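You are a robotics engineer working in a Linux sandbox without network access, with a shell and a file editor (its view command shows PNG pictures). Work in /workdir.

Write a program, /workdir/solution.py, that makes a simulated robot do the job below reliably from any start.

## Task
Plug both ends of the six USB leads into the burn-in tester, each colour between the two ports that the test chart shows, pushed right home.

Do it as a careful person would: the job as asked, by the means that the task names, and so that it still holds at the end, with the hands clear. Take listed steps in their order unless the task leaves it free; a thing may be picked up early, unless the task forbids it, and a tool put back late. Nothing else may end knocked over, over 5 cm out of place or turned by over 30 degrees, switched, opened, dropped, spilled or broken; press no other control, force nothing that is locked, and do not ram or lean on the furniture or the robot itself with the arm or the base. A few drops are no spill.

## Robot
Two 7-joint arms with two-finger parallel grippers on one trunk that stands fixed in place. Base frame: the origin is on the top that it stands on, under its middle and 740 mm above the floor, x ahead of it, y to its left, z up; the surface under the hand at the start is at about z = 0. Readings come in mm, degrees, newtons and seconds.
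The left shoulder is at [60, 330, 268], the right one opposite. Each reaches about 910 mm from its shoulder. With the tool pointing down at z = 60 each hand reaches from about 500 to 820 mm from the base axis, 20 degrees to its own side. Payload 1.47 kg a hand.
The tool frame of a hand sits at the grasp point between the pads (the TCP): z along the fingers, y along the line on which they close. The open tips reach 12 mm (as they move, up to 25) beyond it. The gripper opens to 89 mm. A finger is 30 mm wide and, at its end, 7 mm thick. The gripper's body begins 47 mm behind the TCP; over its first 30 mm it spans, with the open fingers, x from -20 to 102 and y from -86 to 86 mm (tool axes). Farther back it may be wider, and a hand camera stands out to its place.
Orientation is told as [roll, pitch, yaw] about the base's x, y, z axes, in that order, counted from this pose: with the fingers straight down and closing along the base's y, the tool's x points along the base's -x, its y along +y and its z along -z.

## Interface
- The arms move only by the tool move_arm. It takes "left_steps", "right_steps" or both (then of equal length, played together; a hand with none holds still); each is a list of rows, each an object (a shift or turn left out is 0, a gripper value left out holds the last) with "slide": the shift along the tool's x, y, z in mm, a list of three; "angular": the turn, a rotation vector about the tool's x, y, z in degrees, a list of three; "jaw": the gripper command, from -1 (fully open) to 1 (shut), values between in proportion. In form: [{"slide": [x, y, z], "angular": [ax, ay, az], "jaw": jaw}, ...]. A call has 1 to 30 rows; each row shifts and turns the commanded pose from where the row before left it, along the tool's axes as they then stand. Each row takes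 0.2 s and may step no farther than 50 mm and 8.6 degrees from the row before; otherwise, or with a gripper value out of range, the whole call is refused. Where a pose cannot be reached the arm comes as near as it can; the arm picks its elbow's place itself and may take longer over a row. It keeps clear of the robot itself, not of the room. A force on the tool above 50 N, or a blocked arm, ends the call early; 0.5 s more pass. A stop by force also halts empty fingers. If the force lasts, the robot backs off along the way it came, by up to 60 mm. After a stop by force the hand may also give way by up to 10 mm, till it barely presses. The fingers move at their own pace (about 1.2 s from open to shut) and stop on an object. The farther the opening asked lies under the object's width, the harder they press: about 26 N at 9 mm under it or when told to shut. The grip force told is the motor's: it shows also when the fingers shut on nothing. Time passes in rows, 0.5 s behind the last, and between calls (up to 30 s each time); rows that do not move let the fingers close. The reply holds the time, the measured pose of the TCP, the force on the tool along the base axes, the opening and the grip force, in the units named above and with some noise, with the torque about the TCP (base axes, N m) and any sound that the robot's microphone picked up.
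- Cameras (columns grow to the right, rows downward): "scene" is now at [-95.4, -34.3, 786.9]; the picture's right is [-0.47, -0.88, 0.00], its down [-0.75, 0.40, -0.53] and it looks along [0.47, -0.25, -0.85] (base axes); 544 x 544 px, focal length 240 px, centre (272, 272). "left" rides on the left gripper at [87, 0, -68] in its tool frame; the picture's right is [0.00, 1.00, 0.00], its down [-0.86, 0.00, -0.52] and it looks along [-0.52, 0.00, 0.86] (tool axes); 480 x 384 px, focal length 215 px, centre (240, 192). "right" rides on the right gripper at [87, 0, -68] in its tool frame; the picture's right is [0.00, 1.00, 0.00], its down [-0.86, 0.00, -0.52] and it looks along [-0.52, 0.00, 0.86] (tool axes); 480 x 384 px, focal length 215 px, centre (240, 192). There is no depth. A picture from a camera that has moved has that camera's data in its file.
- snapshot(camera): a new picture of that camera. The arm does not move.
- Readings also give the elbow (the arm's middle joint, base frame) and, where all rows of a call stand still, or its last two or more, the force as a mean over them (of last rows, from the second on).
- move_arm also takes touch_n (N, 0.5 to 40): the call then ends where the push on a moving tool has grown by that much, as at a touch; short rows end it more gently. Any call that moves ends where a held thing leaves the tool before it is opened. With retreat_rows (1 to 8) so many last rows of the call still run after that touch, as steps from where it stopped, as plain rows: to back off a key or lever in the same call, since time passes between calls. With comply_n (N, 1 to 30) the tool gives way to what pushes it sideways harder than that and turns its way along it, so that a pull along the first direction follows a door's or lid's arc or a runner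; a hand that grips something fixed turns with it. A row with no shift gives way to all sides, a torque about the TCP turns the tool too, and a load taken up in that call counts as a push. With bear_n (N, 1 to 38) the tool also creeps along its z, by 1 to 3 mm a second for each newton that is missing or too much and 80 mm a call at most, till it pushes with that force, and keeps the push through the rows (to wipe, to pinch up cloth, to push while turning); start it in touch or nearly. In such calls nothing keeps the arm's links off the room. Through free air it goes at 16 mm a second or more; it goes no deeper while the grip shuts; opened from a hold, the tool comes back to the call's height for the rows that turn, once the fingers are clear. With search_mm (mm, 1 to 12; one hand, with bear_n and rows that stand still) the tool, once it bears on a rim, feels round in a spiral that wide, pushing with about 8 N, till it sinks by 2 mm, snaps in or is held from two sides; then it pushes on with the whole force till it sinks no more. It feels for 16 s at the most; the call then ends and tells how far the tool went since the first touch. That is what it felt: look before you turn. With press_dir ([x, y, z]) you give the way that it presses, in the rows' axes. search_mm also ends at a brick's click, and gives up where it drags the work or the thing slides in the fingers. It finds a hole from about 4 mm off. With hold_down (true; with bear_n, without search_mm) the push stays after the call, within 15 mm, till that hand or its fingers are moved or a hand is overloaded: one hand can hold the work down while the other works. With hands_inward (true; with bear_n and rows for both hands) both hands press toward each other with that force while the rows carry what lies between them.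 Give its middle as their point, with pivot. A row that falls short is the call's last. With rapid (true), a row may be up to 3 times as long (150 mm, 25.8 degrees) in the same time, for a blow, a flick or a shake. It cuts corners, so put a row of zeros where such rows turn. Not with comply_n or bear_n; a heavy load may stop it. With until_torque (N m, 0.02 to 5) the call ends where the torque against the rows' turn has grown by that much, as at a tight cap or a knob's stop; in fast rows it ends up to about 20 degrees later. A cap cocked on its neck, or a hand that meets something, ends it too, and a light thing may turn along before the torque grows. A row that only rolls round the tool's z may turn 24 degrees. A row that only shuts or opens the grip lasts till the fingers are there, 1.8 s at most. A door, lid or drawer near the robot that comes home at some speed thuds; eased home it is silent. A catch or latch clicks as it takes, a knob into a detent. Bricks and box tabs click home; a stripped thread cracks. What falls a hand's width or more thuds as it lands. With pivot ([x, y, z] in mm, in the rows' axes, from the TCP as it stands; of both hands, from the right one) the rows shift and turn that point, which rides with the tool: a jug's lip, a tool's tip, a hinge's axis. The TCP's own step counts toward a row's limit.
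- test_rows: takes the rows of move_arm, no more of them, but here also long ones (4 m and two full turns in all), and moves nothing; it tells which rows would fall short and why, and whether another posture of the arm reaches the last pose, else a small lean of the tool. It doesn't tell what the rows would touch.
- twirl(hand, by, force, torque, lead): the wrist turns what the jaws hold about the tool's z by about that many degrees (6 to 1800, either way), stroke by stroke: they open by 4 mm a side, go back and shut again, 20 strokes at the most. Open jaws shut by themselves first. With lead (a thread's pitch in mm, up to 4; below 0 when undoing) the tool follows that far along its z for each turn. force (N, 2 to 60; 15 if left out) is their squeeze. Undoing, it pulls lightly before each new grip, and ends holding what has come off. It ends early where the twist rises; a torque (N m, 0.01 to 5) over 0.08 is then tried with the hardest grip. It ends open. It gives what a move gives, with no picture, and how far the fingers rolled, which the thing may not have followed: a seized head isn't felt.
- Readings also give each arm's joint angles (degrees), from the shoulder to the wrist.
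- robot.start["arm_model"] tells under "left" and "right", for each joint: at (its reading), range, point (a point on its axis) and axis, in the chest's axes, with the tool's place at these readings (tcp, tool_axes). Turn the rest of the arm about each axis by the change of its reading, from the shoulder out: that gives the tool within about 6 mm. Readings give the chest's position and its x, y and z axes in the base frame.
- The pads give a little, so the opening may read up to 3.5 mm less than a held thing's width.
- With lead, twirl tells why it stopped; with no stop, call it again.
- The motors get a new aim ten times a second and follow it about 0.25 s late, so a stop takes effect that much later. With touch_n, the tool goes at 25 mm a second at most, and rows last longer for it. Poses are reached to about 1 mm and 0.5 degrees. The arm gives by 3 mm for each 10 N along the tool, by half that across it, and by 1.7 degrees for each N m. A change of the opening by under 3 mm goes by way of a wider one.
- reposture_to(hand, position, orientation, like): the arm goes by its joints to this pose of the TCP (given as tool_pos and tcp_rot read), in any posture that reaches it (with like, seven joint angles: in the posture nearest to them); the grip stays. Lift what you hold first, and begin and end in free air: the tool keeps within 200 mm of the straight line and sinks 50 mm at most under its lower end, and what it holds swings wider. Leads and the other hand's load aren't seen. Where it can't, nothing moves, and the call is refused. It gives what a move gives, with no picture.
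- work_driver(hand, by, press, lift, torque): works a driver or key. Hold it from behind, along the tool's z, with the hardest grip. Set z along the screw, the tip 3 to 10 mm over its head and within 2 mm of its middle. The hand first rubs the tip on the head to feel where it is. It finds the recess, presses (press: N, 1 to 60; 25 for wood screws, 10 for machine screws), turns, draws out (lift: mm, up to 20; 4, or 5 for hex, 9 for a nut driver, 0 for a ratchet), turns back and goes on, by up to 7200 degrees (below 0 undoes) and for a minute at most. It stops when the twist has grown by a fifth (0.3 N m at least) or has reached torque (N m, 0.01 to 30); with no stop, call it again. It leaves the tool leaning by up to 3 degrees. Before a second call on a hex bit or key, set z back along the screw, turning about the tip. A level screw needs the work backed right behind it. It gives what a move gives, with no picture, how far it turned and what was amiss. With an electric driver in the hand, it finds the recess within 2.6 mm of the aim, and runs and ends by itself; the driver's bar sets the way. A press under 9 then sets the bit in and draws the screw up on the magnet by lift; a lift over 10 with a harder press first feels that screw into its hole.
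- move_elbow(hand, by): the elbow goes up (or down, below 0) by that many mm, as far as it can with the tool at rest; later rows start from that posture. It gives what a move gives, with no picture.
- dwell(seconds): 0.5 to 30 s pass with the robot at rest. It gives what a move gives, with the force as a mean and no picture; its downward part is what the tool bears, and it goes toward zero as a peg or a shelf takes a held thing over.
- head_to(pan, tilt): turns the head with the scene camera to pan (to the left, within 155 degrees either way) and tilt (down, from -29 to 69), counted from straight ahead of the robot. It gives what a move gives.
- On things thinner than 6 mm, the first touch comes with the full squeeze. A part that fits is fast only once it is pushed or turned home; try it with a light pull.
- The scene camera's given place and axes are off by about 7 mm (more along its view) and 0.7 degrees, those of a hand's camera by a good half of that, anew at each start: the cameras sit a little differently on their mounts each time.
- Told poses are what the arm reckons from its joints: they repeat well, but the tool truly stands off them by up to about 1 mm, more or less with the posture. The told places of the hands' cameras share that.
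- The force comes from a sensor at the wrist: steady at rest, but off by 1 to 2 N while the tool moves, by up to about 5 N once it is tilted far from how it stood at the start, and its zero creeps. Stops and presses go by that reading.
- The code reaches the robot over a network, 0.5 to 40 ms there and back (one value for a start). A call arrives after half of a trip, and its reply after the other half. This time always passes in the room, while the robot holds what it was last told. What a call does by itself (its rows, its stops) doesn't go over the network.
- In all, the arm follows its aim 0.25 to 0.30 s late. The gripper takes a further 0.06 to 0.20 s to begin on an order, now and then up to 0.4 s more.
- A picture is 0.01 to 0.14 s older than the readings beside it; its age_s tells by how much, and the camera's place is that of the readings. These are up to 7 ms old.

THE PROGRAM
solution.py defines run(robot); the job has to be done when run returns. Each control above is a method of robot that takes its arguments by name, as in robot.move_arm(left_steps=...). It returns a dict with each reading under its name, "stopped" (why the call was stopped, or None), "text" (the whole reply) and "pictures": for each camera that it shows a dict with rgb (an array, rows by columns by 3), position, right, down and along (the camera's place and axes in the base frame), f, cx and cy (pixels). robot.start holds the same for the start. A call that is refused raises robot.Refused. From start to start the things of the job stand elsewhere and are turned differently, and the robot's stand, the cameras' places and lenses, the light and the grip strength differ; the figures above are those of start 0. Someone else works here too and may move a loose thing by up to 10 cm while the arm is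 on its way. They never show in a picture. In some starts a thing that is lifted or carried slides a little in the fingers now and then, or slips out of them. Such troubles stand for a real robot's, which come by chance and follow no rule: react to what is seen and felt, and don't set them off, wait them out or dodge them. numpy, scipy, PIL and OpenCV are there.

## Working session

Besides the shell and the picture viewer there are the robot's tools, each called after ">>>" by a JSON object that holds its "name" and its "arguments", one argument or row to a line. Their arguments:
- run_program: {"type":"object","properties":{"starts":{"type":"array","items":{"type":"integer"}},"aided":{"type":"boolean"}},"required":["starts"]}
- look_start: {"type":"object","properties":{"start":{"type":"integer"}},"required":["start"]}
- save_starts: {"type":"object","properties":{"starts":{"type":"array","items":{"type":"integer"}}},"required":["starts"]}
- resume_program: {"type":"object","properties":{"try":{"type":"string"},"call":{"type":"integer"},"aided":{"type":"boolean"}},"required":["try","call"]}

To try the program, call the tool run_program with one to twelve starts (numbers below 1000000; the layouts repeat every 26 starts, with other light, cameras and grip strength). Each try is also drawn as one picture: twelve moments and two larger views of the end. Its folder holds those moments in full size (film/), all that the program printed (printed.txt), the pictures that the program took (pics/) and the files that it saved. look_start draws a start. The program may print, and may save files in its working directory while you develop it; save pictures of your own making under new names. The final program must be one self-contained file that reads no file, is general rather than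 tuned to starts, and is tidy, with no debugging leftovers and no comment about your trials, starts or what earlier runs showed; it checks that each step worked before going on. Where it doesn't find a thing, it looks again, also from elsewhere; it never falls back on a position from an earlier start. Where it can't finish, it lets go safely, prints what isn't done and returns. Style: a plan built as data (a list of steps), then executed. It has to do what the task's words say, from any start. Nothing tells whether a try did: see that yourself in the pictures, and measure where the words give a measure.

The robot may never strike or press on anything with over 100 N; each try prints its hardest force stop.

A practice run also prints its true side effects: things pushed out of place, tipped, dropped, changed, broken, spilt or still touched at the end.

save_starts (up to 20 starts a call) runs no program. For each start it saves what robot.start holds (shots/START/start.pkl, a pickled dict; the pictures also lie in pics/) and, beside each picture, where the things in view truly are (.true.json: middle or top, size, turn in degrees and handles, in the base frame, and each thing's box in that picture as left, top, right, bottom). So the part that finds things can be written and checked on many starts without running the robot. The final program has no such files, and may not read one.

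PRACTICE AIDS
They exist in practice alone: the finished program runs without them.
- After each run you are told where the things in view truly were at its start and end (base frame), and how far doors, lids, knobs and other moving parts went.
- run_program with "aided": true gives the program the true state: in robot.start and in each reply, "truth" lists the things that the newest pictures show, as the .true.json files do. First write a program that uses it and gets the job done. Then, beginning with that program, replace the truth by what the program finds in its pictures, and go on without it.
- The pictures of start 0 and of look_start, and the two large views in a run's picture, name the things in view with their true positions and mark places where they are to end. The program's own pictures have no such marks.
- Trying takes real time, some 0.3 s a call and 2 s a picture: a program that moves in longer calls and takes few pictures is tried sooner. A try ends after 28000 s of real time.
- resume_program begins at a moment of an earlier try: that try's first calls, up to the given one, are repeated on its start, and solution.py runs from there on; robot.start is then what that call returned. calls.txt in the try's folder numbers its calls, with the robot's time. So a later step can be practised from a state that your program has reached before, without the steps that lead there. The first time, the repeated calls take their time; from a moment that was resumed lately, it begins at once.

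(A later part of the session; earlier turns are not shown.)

```bash
cd /workdir && cat src/p1_base.py src/p2_kin.py src/p3_arm.py
```

```text
"""Plugs the six USB leads into the burn-in tester as the test chart shows.

The right arm does the work. Lengths are in mm, in the base frame unless said otherwise.
"""
from dataclasses import dataclass, field

import cv2
import numpy as np
from scipy import ndimage, sparse
from scipy.linalg import block_diag
from scipy.optimize import least_squares, linear_sum_assignment
from scipy.sparse.csgraph import dijkstra
from scipy.spatial.transform import Rotation
from scipy.special import softmax

cv2.setNumThreads(1)

X, Y, Z = np.eye(3)
COLOURS = ("red", "yellow", "green", "blue", "white", "black")


@dataclass(frozen=True)
class Kind:
    """One of a lead's two plugs, and the row of ports that takes it."""
    name: str
    body: tuple    # length, width, thickness of the moulding
    shell: tuple   # the same of the metal end
    row: float     # the row's place across the tester
    labels: str


WIDE = Kind("wide", (23.0, 16.0, 8.4), (12.0, 12.0, 4.5), 24.0, "123456")
SLIM = Kind("slim", (21.0, 12.0, 7.0), (8.0, 8.4, 2.6), -24.0, "ABCDEF")
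CABLE_LENGTH = 240.0
CABLE_RADIUS = 2.0
TESTER_SIZE = np.array([240.0, 120.0, 50.0])
PORT_COLUMNS = np.arange(6) * 38.0 - 95.0
CHART_SIZE = (420.0, 305.0)
CHART_LEAN = 30.0
MAT_SIZE = np.array([340.0, 570.0])
FINGER_REACH = 25.7        # of the nearly shut fingers, beyond the TCP
FINGER_HALF_WIDTH = 15.0
CAMERA_PLACE = np.array([86.3, 0.0, -66.4])    # in the tool frame


class Trouble(Exception):
    """A step did not work out; the text says why."""


class NoWay(Trouble):
    """The arm has no room for a move, and has not begun it."""


# ---------------------------------------------------------------- geometry

def unit(v):
    v = np.asarray(v, float)
    return v / np.maximum(np.linalg.norm(v, axis=-1, keepdims=True), 1e-9)


def norm(v):
    return np.linalg.norm(v, axis=-1)


def turn(axis, degrees):
    return Rotation.from_rotvec(np.asarray(axis) * np.radians(degrees)).as_matrix()


def rotvec(matrix):
    return Rotation.from_matrix(matrix).as_rotvec()


def heading(v):
    return float(np.degrees(np.arctan2(v[1], v[0])))


def toward(degrees):
    return np.array([np.cos(np.radians(degrees)), np.sin(np.radians(degrees)), 0.0])


def wrap(degrees):
    return (degrees + 180.0) % 360.0 - 180.0


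def box_distance(points, low, high):
    """Signed distance from points to an axis-aligned box."""
    d = np.maximum(np.asarray(low) - points, points - np.asarray(high))
    return norm(np.maximum(d, 0)) + np.minimum(d.max(-1), 0)


class Pose:
    """A frame: its origin p and its axes, the columns of R."""

    def __init__(self, p=(0, 0, 0), R=np.eye(3)):
        self.p, self.R = np.array(p, float), np.array(R, float)

    def __matmul__(self, other):
        return Pose(self.out(other.p), self.R @ other.R)

    def out(self, points):
        return np.asarray(points, float) @ self.R.T + self.p

    def into(self, points):
        return (np.asarray(points, float) - self.p) @ self.R

    def inverse(self):
        return Pose(-self.p @ self.R, self.R.T)

    def shifted(self, by):
        return Pose(self.p + by, self.R)

    def nudged(self, six):
        """Shifted (mm) and turned (degrees) along its own axes."""
        return self @ Pose(six[:3], Rotation.from_rotvec(np.radians(six[3:])).as_matrix())

    def gap(self, other):
        """Distance (mm) and angle (degrees) to another pose."""
        return float(norm(other.p - self.p)), float(np.degrees(norm(rotvec(self.R.T @ other.R))))

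    def steps_to(self, other, mm, degrees):
        """Evenly spaced poses on the straight way to another pose, ending with it."""
        far, angle = self.gap(other)
        parts = np.linspace(0, 1, max(1, int(np.ceil(max(far / mm, angle / degrees)))) + 1)[1:]
        turns = Rotation.from_rotvec(np.outer(parts, rotvec(self.R.T @ other.R))).as_matrix()
        return [Pose(self.p + k * (other.p - self.p), self.R @ t) for k, t in zip(parts, turns)]


def subdivide(start, waypoints, mm, degrees):
    poses = [start]
    for pose in waypoints:
        poses += poses[-1].steps_to(pose, mm, degrees)
    return poses[1:]


def hand_axes(facing, lean=0.0):
    """Tool axes with the camera's side, and the tips by `lean` degrees, toward the heading `facing`."""
    return turn(Z, facing) @ turn(Y, -lean) @ np.diag([1.0, -1.0, -1.0])


def sight(target, distance, facing, slant, aside=0.0):
    """A tool pose whose camera sees a target clear of the fingers, slanting from the vertical toward `facing`."""
    axes = hand_axes(facing, slant + 15)
    return Pose(target - distance * hand_axes(facing, slant)[:, 2] + axes @ (aside * Y - CAMERA_PLACE), axes)


class View:
    """A picture with the pose of its camera (x right, y down, z along the sight)."""

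    def __init__(self, picture, shift=np.zeros(3), mount=np.zeros(6)):
        self.rgb = np.asarray(picture["rgb"], np.float32)
        self.f, self.centre = picture["f"], np.array([picture["cx"], picture["cy"]]) - 0.5
        axes = np.column_stack([picture["right"], picture["down"], picture["along"]])
        self.told = Pose(picture["position"] + shift, Rotation.from_matrix(axes).as_matrix())
        self.pose = self.told.nudged(mount)
        self.free = np.ones(self.rgb.shape[:2], np.float32)    # 0 where the hand hides the scene

    def project(self, points):
        local = self.pose.into(points)
        return self.centre + self.f * local[..., :2] / np.maximum(local[..., 2:], 1.0)

    def ray(self, pixels):
        flat = (np.asarray(pixels, float) - self.centre) / self.f
        return unit(np.concatenate([flat, np.ones_like(flat[..., :1])], -1) @ self.pose.R.T)

    def at_height(self, pixels, z):
        ray = self.ray(pixels)
        return self.pose.p + ray * (z - self.pose.p[2]) / np.minimum(ray[..., 2:], -1e-3)

    def sample(self, points, image=None):
        """The picture's (or a like-sized image's) values at a 2-D array of points."""
        pixels = np.clip(self.project(points), -99, 9999).astype(np.float32)
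        return cv2.remap(self.rgb if image is None else image, pixels, None, cv2.INTER_LINEAR)

    def shows(self, points):
        return self.sample(points, self.free) > 0.99


def grid(xs, ys, z=0.0):
    """Points laid out as an image: columns along xs, rows along ys."""
    x, y = np.meshgrid(xs, ys)
    return np.dstack([x, y, np.full_like(x, z, dtype=float)])


# ---------------------------------------------------------------- the arm's shape and the room

# Balls that cover the arm: link, the joint they are measured from, offset with all joints at zero, radius.
ARM_BALLS = (
    (1, 1, (0, -10, 0), 52), (1, 1, (0, 35, 0), 52), (2, 1, (0, 85, 0), 52), (2, 1, (0, 85, 70), 48),
    (2, 1, (0, 55, 140), 52), (2, 1, (0, 0, 180), 52), (3, 1, (15, 0, 240), 50), (3, 3, (0, 15, 0), 50),
    (3, 3, (0, -35, 0), 50), (4, 3, (0, -88, 0), 48), (4, 3, (-35, -88, 60), 45), (4, 3, (-70, -70, 120), 52),
    (4, 3, (-77, -10, 140), 52), (5, 3, (-77, 0, 200), 46), (5, 5, (0, -35, -75), 50), (5, 5, (0, -55, 0), 42),
    (6, 5, (0, 0, 0), 44), (6, 5, (-76, 0, -20), 44), (6, 5, (-76, 0, 40), 42), (6, 5, (-76, 0, 90), 42))
SHOULDER_BALLS, WRIST_BALLS = slice(0, 7), slice(14, None)
FINGER_BALLS = 12


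def hand_balls(opening):
    """Rows of centre (tool frame), radius and wanted margin of balls that cover the hand; the fingers come last."""
    half = opening / 2
    balls = [(0, 0, -112, 40, 4), (60, 0, -100, 12, 4)]
    for s in (-1, 1):
        balls += [(0, s * 20, -68, 23, 4), (0, s * (38 + 0.7 * half), -57, 19, 4), (0, s * (36 + 0.7 * half), -82, 20, 4),
                  (87, s * 8, -62, 17, 5), (87, s * 8, -76, 17, 5), (6, s * (half + 13), -32, 13, 2), (-6, s * (half + 13), -32, 13, 2)]
    for s in (-1, 1):
        for t in (-1, 1):
            balls += [(t * 12, s * (half + 3.5), 22.5, 4, 1), (t * 9, s * (half + 7), 4, 8, 1), (t * 9, s * (half + 7), -13, 8, 1)]
    return np.array(balls, float)


@dataclass
class Room:
    """What the arm has to keep clear of, as far as it has been seen."""
    wall_y: float            # the wall on the right
    clutter_y: float         # where the neighbouring workplace begins, on the left
    floor: float = 0.0       # nothing goes lower
    chart: Pose = None       # x along its foot, y up its face
    tester: Pose = None      # middle of its top, x along the rows, y toward the numbers
    plugged: list = field(default_factory=list)    # places of the filled ports on the tester

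    def distance(self, points, loops):
        """From points to the nearest thing that stands on the bench or beside it."""
        x, y, z = np.moveaxis(points, -1, 0)
        found = [y - self.wall_y,
                 box_distance(points, (100, self.clutter_y + 12, -50), (900, 2000, 85)),
                 box_distance(points, (-400, min(self.clutter_y + 200, 270), -50), (900, 2000, 900))]
        if self.chart is not None:
            local = self.chart.into(points)
            found.append(box_distance(local, (-CHART_SIZE[0] / 2, -99, -130), (CHART_SIZE[0] / 2, CHART_SIZE[1] + 5, 0)))
            found.append(box_distance(local, (-900, -99, -130), (self.chart.p[1] - self.clutter_y - 50, CHART_SIZE[1] + 5, 15)))
            found.append(self.chart.p[0] + 215 - x)
        if self.tester is not None:
            local = self.tester.into(points)
            found.append(box_distance(local, TESTER_SIZE * (-0.5, -0.5, -2), TESTER_SIZE * (0.5, 0.5, 0)))
            found += [box_distance(local, (u - 8, v - 4, -9), (u + 8, v + 4, 27)) for u, v in self.plugged]
            if loops and self.plugged:
                columns = [u for u, _ in self.plugged]
                found.append(box_distance(local, (min(columns) - 25, -50, -9), (max(columns) + 25, 50, 135)))
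        return np.minimum.reduce(found)


class Kinematics:
    """The right arm's model. Postures are rows of seven angles in radians."""

    def __init__(self, start):
        model, chest = start["arm_model"]["right"], np.array(start["chest position"])
        self.limits = np.radians(model["range"]).T
        self._set(np.array(model["point"]) + chest, unit(model["axis"]), np.array(model["tcp"]) + chest,
                  Rotation.from_matrix(np.array(model["tool_axes"]).T).as_matrix())
        p, R, points, axes, _ = self.forward(-np.radians([model["at"]]))
        self._set(points[0], axes[0], p[0], R[0])
        self.base = self.points[0] * (1, 1, 0)
        self.random = np.random.default_rng(0)

    def _set(self, points, axes, tcp, tool_axes):
        self.points, self.axes, self.tcp, self.tool_axes = points, axes, tcp, tool_axes
        self.skews = [np.cross(np.eye(3), a) for a in axes]

    def forward(self, q):
        """The tool's place and axes, the joints' points and axes, and each link's motion."""
        R, t = np.tile(np.eye(3), (len(q), 1, 1)), np.zeros((len(q), 3))
        sin, versin = np.sin(q)[..., None, None], 1 - np.cos(q)[..., None, None]
        points, axes, links = [], [], []
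        for i, K in enumerate(self.skews):
            points.append(R @ self.points[i] + t)
            axes.append(R @ self.axes[i])
            R = R @ (np.eye(3) + sin[:, i] * K + versin[:, i] * (K @ K))
            t = points[-1] - R @ self.points[i]
            links.append((R, t))
        return R @ self.tcp + t, R @ self.tool_axes, np.stack(points, 1), np.stack(axes, 1), links

    def pose(self, q):
        p, R = self.forward(q[None])[:2]
        return Pose(p[0], R[0])

    def solve(self, q, pose, rounds):
        """Moves postures to a pose by the least joint motion, as the arm does; also gives how far each stays off."""
        for k in range(rounds + 1):
            p, R, points, axes, _ = self.forward(q)
            error = np.hstack([(pose.p - p) / 300, rotvec(pose.R @ R.transpose(0, 2, 1))])
            if k == rounds:
                return q, norm(error) * 300
            Jt = np.concatenate([np.cross(axes, p[:, None] - points) / 300, axes], 2)
            step = (Jt @ np.linalg.solve(Jt.transpose(0, 2, 1) @ Jt + 2e-4 * np.eye(6), error[..., None]))[..., 0]
            q = np.clip(q + step / np.maximum(1, norm(step) / 0.7)[:, None], *self.limits)

    def postures(self, pose, near, count=60):
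        """Different postures that reach a pose, elbow up."""
        seeds = self.random.uniform(np.radians([-130, -70, -130, 60, -170, -70, -170]),
                                    np.radians([130, 70, 130, 170, 170, 120, 170]), (count, 7))
        seeds[0] = near
        seeds[1:8] = near + self.random.normal(0, 0.4, (7, 7))
        q, miss = self.solve(np.clip(seeds, *self.limits), pose, 22)
        return q[miss < 0.5]

    def clearance(self, q, room, opening, loops=False):
        """How much room each posture has left beyond the wanted margins (below 0: too little)."""
        p, R, _, _, links = self.forward(q)
        hand = hand_balls(opening)
        arm = [links[link - 1][0] @ (self.points[joint] + offset) + links[link - 1][1] for link, joint, offset, _ in ARM_BALLS]
        centres = np.concatenate([np.stack(arm, 1), hand[:, :3] @ R.transpose(0, 2, 1) + p[:, None]], 1)
        radii = np.r_[[ball[3] for ball in ARM_BALLS], hand[:, 3]]
        padded = radii + np.r_[[0] * 4, [14] * (len(ARM_BALLS) - 7), [6] * 3, hand[:, 4]]
        outer, outer_radii = centres[:, WRIST_BALLS], radii[WRIST_BALLS]
        column = np.dstack([outer[..., :2] - self.base[:2], np.maximum(outer[..., 2] - self.points[0][2], 0)])
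        among = norm(outer[:, :, None] - centres[:, None, SHOULDER_BALLS]) - radii[SHOULDER_BALLS]
        above = centres[..., 2] - room.floor - padded
        found = [room.distance(centres, loops) - padded,
                 above - 25 if loops else above[:, :-FINGER_BALLS],
                 norm(column) - outer_radii - 64,
                 among.min(2) - outer_radii - 32,
                 box_distance(centres, (-110, -25, 0), (-25, 25, 900)) - padded - 10,
                 box_distance(centres, (-60, -45, 0), (45, 45, 130)) - padded - 5]
        return np.minimum.reduce([d.min(1) for d in found])

    def slack(self, q):
        """Degrees to the nearest joint limit."""
        return np.degrees(np.minimum(q - self.limits[0], self.limits[1] - q).min(-1))

    def follow(self, q, start, waypoints, room, opening, loops=False):
        """Plays a way from each of some postures. Gives the last postures and a grade: below 0 it fails."""
        trail, grade = [q], np.full(len(q), 30.0)
        for pose in subdivide(start, waypoints, 30, 8):
            q, miss = self.solve(q, pose, 2)
            jump = np.degrees(np.abs(q - trail[-1]).max(1))
            grade = np.minimum.reduce([grade, 30 - 15 * miss, 38 - jump, self.slack(q) - 4])
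            trail.append(q)
            if grade.max() < 0:
                return q, grade
        alive = grade >= 0
        trail = np.stack(trail[1:])[:, alive]
        clear = self.clearance(trail.reshape(-1, 7), room, opening, loops).reshape(trail.shape[:2]).min(0)
        grade[alive] = np.where(clear < 0, clear, 0.7 * grade[alive] + 0.3 * np.minimum(clear, 30))
        return q, grade

    def best_posture(self, way, near, room, opening, loops=False):
        """The posture in which to begin a way, and its grade; None if there is none."""
        q = self.postures(way[0], near)
        if len(q):
            q = q[self.clearance(q, room, opening, loops) >= 0]
        if not len(q):
            return None
        grade = self.follow(q, way[0], way, room, opening, loops)[1]
        best = np.argmax(np.where(grade >= 0, np.minimum(grade, 18) - 2.5 * norm(q - near), -np.inf))
        return (q[best], grade[best]) if grade[best] >= 0 else None

    def route(self, start, goal, room, opening):
        """Postures that lead from one posture to another through free air, or None."""
        least = min(0.0, self.clearance(np.array([start, goal]), room, opening, True).min()) - 0.5

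        def free(a, b):
            line = np.linspace(a, b, 2 + int(np.abs(b - a).max() / 0.06))
            return self.clearance(line, room, opening, True).min() >= least and \
                (least > -2 or self.clearance(line, room, opening).min() >= -4)

        if free(start, goal):
            return [goal]
        trees = [[[start]], [[goal]]]
        for k in range(500):
            grown, other = trees[k % 2], trees[1 - k % 2]
            aim = start + self.random.random() * (goal - start) + self.random.normal(0, 0.25 + k / 400, 7)
            aim = np.clip(aim, self.limits[0] + 0.1, self.limits[1] - 0.1)
            branch = min(grown, key=lambda path: norm(path[-1] - aim))
            aim = branch[-1] + (aim - branch[-1]) * min(1, self.random.uniform(0.3, 2) / norm(aim - branch[-1]))
            if not free(branch[-1], aim):
                continue
            grown.append(branch + [aim])
            facing = min(other, key=lambda path: norm(path[-1] - aim))
            if free(aim, facing[-1]):
                path = grown[-1] + facing[::-1]
                path, short = path[::-1] if k % 2 else path, []
                while len(path) > 1:
                    path = path[next(i for i in range(len(path) - 1, 0, -1) if i == 1 or free(path[0], path[i])):]
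                    short.append(path[0])
                return short
        return None


# ---------------------------------------------------------------- moving the arm

TOOL_AT_ZERO = np.diag([-1.0, 1.0, -1.0])


def read_pose(reply, side):
    return Pose(reply[side + "_tool_pos"], Rotation.from_euler("xyz", reply[side + "_tcp_rot"], degrees=True).as_matrix() @ TOOL_AT_ZERO)


def rows_along(start, poses):
    return [{"slide": a.into(b.p).tolist(), "angular": np.degrees(rotvec(a.R.T @ b.R)).tolist()}
            for a, b in zip([start] + poses, poses)]


class Arm:
    """The right arm with its gripper and camera."""

    def __init__(self, robot, room):
        self.robot, self.room, self.reply = robot, room, robot.start
        self.model = Kinematics(robot.start)
        self.aim = self.pose    # the commanded pose
        self.camera_shift = self.pose.out(CAMERA_PLACE) - robot.start["pictures"]["right"]["position"]
        self.mount = np.zeros(6)    # how the camera sits off its told pose
        self.heard = []

    @property
    def pose(self):
        return read_pose(self.reply, "right")

    @property
    def posture(self):
        return np.radians(self.reply["right_joint angles"])

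    @property
    def opening(self):
        return self.reply["right_width"]

    @property
    def force(self):
        return np.array(self.reply.get("right_mean force", self.reply["right_wrist_force"]))

    def _note(self, reply):
        self.reply = reply
        if reply.get("heard"):
            self.heard.append(str(reply["heard"]))
        return reply["stopped"]

    def move(self, *waypoints, mm=35.0, degrees=8.0, touch=None, settle=0):
        """Goes straight through the waypoints at so many mm and degrees a row. Tells whether a touch ended it."""
        poses = subdivide(self.aim, waypoints, mm, degrees) + [waypoints[-1]] * settle
        options = {} if touch is None else {"touch_n": touch}
        for i in range(0, len(poses), 30):
            part = poses[i:i + 30]
            stopped = self._note(self.robot.move_arm(right_steps=rows_along(self.aim, part), **options))
            if stopped and "as much as was asked" in stopped:
                here = self.pose
                self.aim = min([self.aim] + subdivide(self.aim, part, 0.25, 0.25), key=lambda pose: np.hypot(*pose.gap(here)))
                return True
            self.aim = part[-1]
            far, angle = self.aim.gap(self.pose)
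            if stopped or far > 6 + 0.4 * norm(self.force) or angle > 5:
                self.aim = self.pose
                raise Trouble(f"the arm fell short of its way ({stopped or 'out of reach'})")
        return False

    def shift(self, by, **options):
        return self.move(self.aim.shifted(by), **options)

    def press(self, direction, newtons, rows=6, **options):
        """Bears in a direction with a force; the commanded pose is then unknown until `relax`."""
        return self._note(self.robot.move_arm(right_steps=[{}] * rows, bear_n=newtons,
                                              press_dir=(direction @ self.pose.R).tolist(), **options))

    def grip(self, opening):
        self._note(self.robot.move_arm(right_steps=[{"jaw": float(np.clip(1 - opening / 44.5, -1, 1))}]))
        return self.opening

    def rest(self, seconds=0.5):
        self._note(self.robot.dwell(seconds=seconds))

    def can_move(self, *waypoints, loops=False):
        return self.model.follow(self.posture[None], self.aim, waypoints, self.room, self.opening, loops)[1][0] >= 0

    def take_posture(self, goal):
        """Goes to a posture by the joints, round the things of the room."""
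        route = self.model.route(self.posture, goal, self.room, self.opening)
        if route is None:
            raise NoWay("no free way for the arm")
        for corner in route:
            start = self.posture
            for q in np.linspace(start, corner, 2 + int(np.abs(corner - start)[:6].max() / 0.8))[1:]:
                pose = self.model.pose(q)
                angles = Rotation.from_matrix(pose.R @ TOOL_AT_ZERO).as_euler("xyz", degrees=True)
                try:
                    stopped = self._note(self.robot.reposture_to(hand="right", position=pose.p.tolist(),
                                                                 orientation=angles.tolist(), like=np.degrees(q).tolist()))
                except self.robot.Refused as refusal:
                    raise Trouble(f"the arm cannot change its posture ({refusal})")
                self.aim = self.pose if stopped else pose
                if stopped:
                    raise Trouble(f"the arm was stopped ({stopped})")

    def go(self, pose, then=(), loops=True):
        """Goes to a pose in free air, in a posture from which it can go on through the poses `then`."""
        q, grade = self.model.follow(self.posture[None], self.aim, [pose], self.room, self.opening, loops)
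        if grade[0] >= 0 and then:
            grade = self.model.follow(q, pose, then, self.room, self.opening)[1] - 8
        if grade[0] < 0:
            found = self.model.best_posture([pose, *then], self.posture, self.room, self.opening, loops and not then)
            if found is None:
                raise NoWay("the arm cannot get there")
            self.take_posture(found[0])
        self.move(pose, mm=48, settle=2)

    def look(self):
        view = View(self.robot.snapshot(camera="right")["pictures"]["right"], self.camera_shift, self.mount)
        half = self.opening / 2
        for s in (-1, 1):
            for near, far, low, high, x in ((-1.5, 9, 5, 28, 17), (-1.5, 16, -25, 12, 17), (-1.5, 22, -45, -17, 21), (10, 75, -55, -26, 18)):
                corners = [(a, s * (half + b), c) for a in (-x, x) for b in (near, far) for c in (low, high)]
                cv2.fillConvexPoly(view.free, cv2.convexHull(view.project(self.pose.out(corners)).astype(np.int32)), 0)
        view.free[335:] = 0
        return view
```

```bash
cd /workdir && cat src/p4_tester.py src/p5_room.py src/p7_survey.py
```

```text
# ---------------------------------------------------------------- seeing the tester, the chart and the bench

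# The strokes of the tester's labels, about each label's middle.
GLYPHS = {
    "1": ([(-4.5, 4.8), (0.3, 7.3), (0.3, -7)], [(-4.2, -7.1), (4.8, -7.1)]),
    "2": ([(-4.2, 4.7), (-2.7, 7), (0, 7.6), (3, 6.8), (4, 4.2), (2.7, 1.2), (-3, -3.5), (-4.7, -7), (4.7, -7)],),
    "3": ([(-4.2, 5), (-2.5, 7.2), (0, 7.6), (3, 6.8), (3.8, 4.2), (2.5, 1.5), (-0.8, 0.4), (2.8, -0.7), (4.2, -3.5),
           (3, -6.5), (0, -7.3), (-3, -6.6), (-4.5, -4.3)],),
    "4": ([(2.5, -7), (2.5, 7.3), (1.6, 7.3), (-5.3, -3.5), (5.5, -3.5)],),
    "5": ([(4, 7.4), (-3.6, 7.4), (-4.1, 0.8), (0.5, 1.8), (3.5, 0.5), (4.5, -2.5), (3.3, -6.2), (0, -7.3), (-3, -6.6), (-4.3, -4.6)],),
    "6": ([(3.8, 5.5), (2.5, 7.2), (0, 7.6), (-3, 6), (-4.3, 1), (-4, -4), (-2.3, -6.7), (0, -7.3), (3, -6.2), (4.2, -2.8),
           (3.2, 0.5), (0.3, 1.6), (-3.8, -0.8)],),
    "A": ([(-5.8, -7), (-0.1, 7.3), (1.2, 7.3), (6.8, -7)], [(-3.5, -2.7), (4.5, -2.7)]),
    "B": ([(-5.2, 0.3), (3, 0.3), (5.3, 2), (5.7, 4.5), (4.5, 6.7), (2, 7.5), (-5.2, 7.5), (-5.2, -7.1), (3, -7.1), (5.7, -6),
           (6.6, -3.4), (5.6, -0.8), (3, 0.3)],),
    "C": ([(6.3, 4.8), (4.2, 7), (0.7, 7.7), (-3, 6.7), (-5.5, 3.8), (-6.2, 0), (-5.5, -3.6), (-3, -6.4), (0.7, -7.3),
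           (4.3, -6.5), (6.6, -4)],),
    "D": ([(-5.5, 7.4), (-5.5, -7.1), (0.5, -7.1), (3.8, -6), (5.9, -3.3), (6.5, 0.2), (5.9, 3.6), (3.8, 6.3), (0.5, 7.4), (-5.5, 7.4)],),
    "E": ([(5.5, 7.4), (-5, 7.4), (-5, -7.1), (6, -7.1)], [(-5, 0.3), (4.8, 0.3)]),
    "F": ([(5.2, 7.4), (-4.5, 7.4), (-4.5, -7)], [(-4.5, -0.6), (4.9, -0.6)]),
}
LABEL_ROW = 45.0


def face_grid(scale, margin=0.0):
    """Points of the tester's top, `scale` to the mm."""
    half = TESTER_SIZE[:2] / 2 + margin
    return grid(np.arange(-half[0], half[0] + 1e-6, 1 / scale), np.arange(-half[1], half[1] + 1e-6, 1 / scale))


def draw_face(scale, blur):
    """The ink on the tester's top, on `face_grid(scale)`."""
    fine = 8
    ink = np.zeros((int(TESTER_SIZE[1]) * fine + 1, int(TESTER_SIZE[0]) * fine + 1), np.uint8)

    def pixels(points):
        return np.round((np.array(points) + TESTER_SIZE[:2] / 2) * fine).astype(np.int32)

    for kind in (WIDE, SLIM):
        half = np.array(kind.shell[1:]) / 2 + 0.6
        for u, label in zip(PORT_COLUMNS, kind.labels):
            strokes = [pixels(np.array(stroke) + (u, np.sign(kind.row) * LABEL_ROW)) for stroke in GLYPHS[label]]
            cv2.polylines(ink, strokes, False, 255, int(3.1 * fine))
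            cv2.rectangle(ink, pixels((u, kind.row) - half).tolist(), pixels((u, kind.row) + half).tolist(), 255, -1)
    every = int(round(fine / scale))
    return np.ascontiguousarray(cv2.GaussianBlur(ink.astype(np.float32) / 255, (0, 0), blur * fine)[::every, ::every])


COARSE_FACE, FINE_FACE = draw_face(0.5, 2.0), draw_face(2, 0.6)


def inkiness(rgb, size):
    """0 on a plain ground and toward 1 on dark marks narrower than `size` pixels."""
    light = rgb.max(2)
    ground = cv2.morphologyEx(cv2.blur(light, (3, 3)), cv2.MORPH_CLOSE, np.ones((size, size), np.uint8))
    return np.clip(1 - (light + 8) / (ground + 8), 0, 1)


def peak(scores):
    """The best score and its column and row, to a fraction of a pixel."""
    _, best, _, (c, r) = cv2.minMaxLoc(scores)
    place = np.array([c, r], float)
    if 0 < c < scores.shape[1] - 1 and 0 < r < scores.shape[0] - 1:
        for axis, (a, b) in enumerate(((scores[r, c - 1], scores[r, c + 1]), (scores[r - 1, c], scores[r + 1, c]))):
            place[axis] += 0.5 * (b - a) / max(2 * best - a - b, 1e-6)
    return best, place


def search_tester(view, centre, reach, headings):
    """The tester's rough pose within reach of a place, and how well it matches (0 to 1)."""
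    span = np.arange(-reach - 130, reach + 130.1, 2.0)
    points = grid(span + centre[0], span + centre[1], TESTER_SIZE[2])
    ink = cv2.GaussianBlur(inkiness(view.sample(points), 7) * cv2.erode(view.sample(points, view.free), np.ones((5, 5))), (0, 0), 0.8)
    middle, found = (len(span) - 1) / 2, []
    for angle in headings:
        turned = cv2.warpAffine(ink, cv2.getRotationMatrix2D((middle, middle), float(angle), 1), ink.shape)
        turned[::7, ::7] += 0.05    # keeps blank stretches from matching by chance
        score, place = peak(cv2.matchTemplate(turned, COARSE_FACE, cv2.TM_CCOEFF_NORMED))
        offset = turn(Z, angle) @ np.r_[(place - middle) * 2 + TESTER_SIZE[:2] / 2, 0]
        found.append((Pose(offset + (centre[0], centre[1], TESTER_SIZE[2]), turn(Z, angle)), score))
    return max(found, key=lambda pair: pair[1])


def match_marks(view, tester, reach):
    """Labels and ports found within reach of where they should be: their places on the tester and their pixels."""
    scale, margin = 2, 12
    points = tester.out(face_grid(scale, margin))
    ink, shown = inkiness(view.sample(points), 19), view.shows(points)
    places, pixels = [], []
    for u in PORT_COLUMNS:
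        for v, half_u, half_v in ((LABEL_ROW, 11, 11), (-LABEL_ROW, 11, 11), (WIDE.row, 10, 6), (SLIM.row, 9, 5)):
            c, r = int((u - half_u + 120) * scale), int((v - half_v + 60) * scale)
            w, h, spare = 2 * half_u * scale + 1, 2 * half_v * scale + 1, reach * scale
            c1, r1 = c + margin * scale, r + margin * scale
            if not shown[r1:r1 + h, c1:c1 + w].all():
                continue
            window = ink[r1 - spare:r1 + h + spare, c1 - spare:c1 + w + spare]
            score, place = peak(cv2.matchTemplate(window, FINE_FACE[r:r + h, c:c + w], cv2.TM_CCOEFF_NORMED))
            if score > (0.78 if half_v > 10 else 0.88) and np.abs(place - spare).max() < spare and window.max() > 0.3:
                places.append((u, v, 0.0))
                pixels.append(view.project(tester.out(np.r_[(u, v) + (place - spare) / scale, 0])))
    return np.reshape(places, (-1, 3)), np.reshape(pixels, (-1, 2))


def fit_tester(views, tester, mount=None):
    """Refines the tester's pose on its marks, and the camera's mount with it if one is given.

    Gives the pose, the mount and the number of marks that agree.
    """
    free_mount, agree = mount is not None, 0
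    for reach in (8, 3):
        marks = [match_marks(view, tester, reach) for view in views]
        if sum(len(places) for places, _ in marks) < 4:
            return tester, mount, 0

        def misses(x):
            pose = tester.nudged(x[:6])
            if free_mount:
                for view in views:
                    view.pose = view.told.nudged(x[6:])
            return np.concatenate([view.project(pose.out(places)) - pixels for view, (places, pixels) in zip(views, marks)])

        def residuals(x):
            pose = tester.nudged(x[:6])
            upright = np.r_[(pose.p[2] - TESTER_SIZE[2] - 0.3) / 0.8, pose.R[:2, 2] / 0.006]
            return np.r_[misses(x).ravel() / 0.3, upright, x[6:] / np.repeat([4.0, 0.5], 3)[:len(x) - 6]]

        x = least_squares(residuals, np.r_[np.zeros(6), mount if free_mount else []], loss="soft_l1", f_scale=1.5).x
        agree = int((norm(misses(x)) < 1.2).sum())
        tester, mount = tester.nudged(x[:6]), x[6:] if free_mount else None
    return tester, mount, agree


def find_mat(views):
    """The middle of the grey work mat, from the edges that it and the green mat make with the wooden bench."""
    step, (depth, width) = 3.0, MAT_SIZE / 2
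    xs, ys = np.arange(-150, 900, step), np.arange(-1100, 900, step)
    x, y, _ = np.moveaxis(grid(np.arange(-210, 210.1, step), np.arange(-600, 600.1, step)), -1, 0)
    wood = (y > -width - 54) & ~((np.abs(x) < depth) & ((np.abs(y) < width) | (y > width + 22)))
    pattern, scores = np.gradient(cv2.GaussianBlur(wood.astype(np.float32), (0, 0), 1.5)), 0
    for view in views:
        rgb = view.sample(grid(xs, ys)) + 10
        shown = cv2.erode(view.sample(grid(xs, ys), view.free), np.ones((7, 7)))
        warmth = cv2.GaussianBlur(np.log(rgb[..., 0] / rgb[..., 2]), (0, 0), 1)
        for slope, wanted in zip(np.gradient(warmth), pattern):
            scores = scores + cv2.matchTemplate(np.clip(slope, -0.15, 0.15) * shown, wanted, cv2.TM_CCORR)
    score, (column, row) = peak(scores)
    return np.array([xs[0] + 210 + column * step, ys[0] + 600 + row * step, 0.0]), score


CHART_COLUMNS = (np.arange(6) - 2.5) * 61.0
CHART_ROWS = {WIDE: (244.0, 221.5), SLIM: (134.0, 155.0)}    # heights of a row's labels and of its coloured blocks


def chart_pose(foot, angle=0.0):
    return Pose(foot, turn(Z, angle - 90) @ turn(X, 90 - CHART_LEAN))


def find_chart(view, near):
    """The chart's pose, from its two rows of labels, and how well they match (0 to 1)."""
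    ink = np.zeros((640, 1440), np.uint8)
    for kind, (height, _) in CHART_ROWS.items():
        for u, label in zip(CHART_COLUMNS, kind.labels):
            strokes = [np.int32((np.array(stroke) * 1.22 + (u + 180, height - 106)) * 4) for stroke in GLYPHS[label]]
            cv2.polylines(ink, strokes, False, 255, 15)
    ink = cv2.GaussianBlur(ink.astype(np.float32), (0, 0), 6)[::8, ::8]
    rows = np.flatnonzero(ink.max(1) > 20)
    points, found = grid(np.arange(-300, 300, 2.0), 106 + 2.0 * rows), []
    for back in np.arange(-60, 61, 2.0):
        for angle in np.arange(-8, 8.1, 1.0):
            pose = chart_pose(near + back * X, angle)
            light = view.sample(pose.out(points)).max(2) + 10
            score, (column, _) = peak(cv2.matchTemplate(-light / cv2.blur(light, (31, 1)), ink[rows], cv2.TM_CCOEFF_NORMED))
            found.append((pose.shifted(pose.R[:, 0] * (2 * column - 120)), score))
    return max(found, key=lambda pair: pair[1])


def read_chart(view, chart):
    """For each colour and kind of plug the column of its port, or None if the picture leaves a doubt."""
    inks = np.log([(1.5, 0.38, 0.36), (1.6, 1.3, 0.45), (0.38, 0.9, 0.48), (0.38, 0.62, 1.1), (1.6, 1.5, 1.45), (0.33, 0.32, 0.32)])
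    ports = {}
    for kind, (label_height, height) in CHART_ROWS.items():
        patch = grid(np.arange(-5, 5.1), np.arange(-1.5, 1.6))
        blocks = [chart.out(patch + (u, height, 0)) for u in CHART_COLUMNS]
        grounds = [chart.out(patch + (u + 24, label_height, 0)) for u in CHART_COLUMNS]
        if not all(view.shows(points).all() for points in blocks + grounds):
            return None
        seen = np.log([view.sample(a).mean((0, 1)) / view.sample(b).mean((0, 1)) + 0.05 for a, b in zip(blocks, grounds)])
        unlike = norm(inks[:, None] - seen)
        columns = linear_sum_assignment(unlike)[1]
        if (unlike.argmin(0)[columns] != np.arange(6)).any():
            return None
        ports.update({(colour, kind): int(column) for colour, column in zip(COLOURS, columns)})
    return ports


# ---------------------------------------------------------------- getting to know the workplace

class Bench:
    """The workplace as the right hand's camera finds it."""

    def __init__(self, robot):
        self.robot = robot
        self.mat, _ = find_mat([View(picture) for picture in robot.start["pictures"].values()])
        self.room = Room(self.mat[1] - 347, self.mat[1] + 307, floor=60.0, chart=chart_pose(self.mat + 180 * X))
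        self.arm = Arm(robot, self.room)
        self.columns = None

    def park_left_arm(self):
        """Lifts the left hand and swings it to its own side."""
        start, base = read_pose(self.robot.start, "left"), self.arm.model.base * (1, -1, 0)
        raised = Pose(start.p * (1, 1, 0) + 440 * Z - base, start.R)
        swing = [Pose(base, turn(Z, angle)) @ raised for angle in np.linspace(0, 15 - heading(raised.p), 10)]
        self.arm.reply = self.robot.move_arm(left_steps=rows_along(start, subdivide(start, swing, 48, 8)))

    def photograph(self, choices):
        """Takes pictures from the first of some series of poses that the arm has room for."""
        for poses in choices:
            try:
                self.arm.go(poses[0], then=poses[1:])
            except NoWay:
                continue
            views = [self.arm.look()]
            for pose in poses[1:]:
                self.arm.move(pose, mm=48, settle=2)
                views.append(self.arm.look())
            return views
        raise NoWay("no room for the camera")

    def read_chart(self):
        self.arm.grip(0)
        self.arm.shift(max(0, 390 - self.arm.aim.p[2]) * Z)
        for aside in (0, 60, -60):
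            middle = self.room.chart.out((0, 170, 0))
            view, = self.photograph([sight(middle, 300, 0, slant, aside)] for slant in (35, 20, 5))
            chart, score = find_chart(view, self.mat + 190 * X)
            self.columns = read_chart(view, chart) if score > 0.5 else None
            if self.columns:
                self.room.chart = chart
                return
        raise Trouble("the chart cannot be read")

    def find_tester(self):
        for place in (self.mat, self.mat + 120 * Y, self.mat - 120 * Y):
            view, = self.photograph([sight(place, 400, 0, slant)] for slant in (-10, -25))
            tester, score = search_tester(view, place, 170, range(-150, -29, 3))
            if score > 0.4:
                self.room.tester, self.room.floor = tester, 0.0
                return
        raise Trouble("the tester is not to be seen")

    def calibrate(self):
        """Finds how the camera sits on the hand, from the tester's marks seen from several sides."""
        views = []
        for distance, facing, slant, aside in ((200, 0, -30, 0), (170, 0, 15, 0), (160, 50, -5, 40), (190, 90, -20, 0),
                                               (160, -50, -5, -40), (190, -90, -20, 0), (260, 0, -10, 0)):
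            try:
                views += self.photograph([[sight(self.room.tester.p, distance, facing, slant, aside)]])
            except NoWay:
                continue
        tester = self.room.tester
        for _ in range(2):
            tester, self.arm.mount, agree = fit_tester(views, tester, self.arm.mount)
        if agree < 40:
            raise Trouble("the tester's marks are not clear")
        self.room.tester = tester
```

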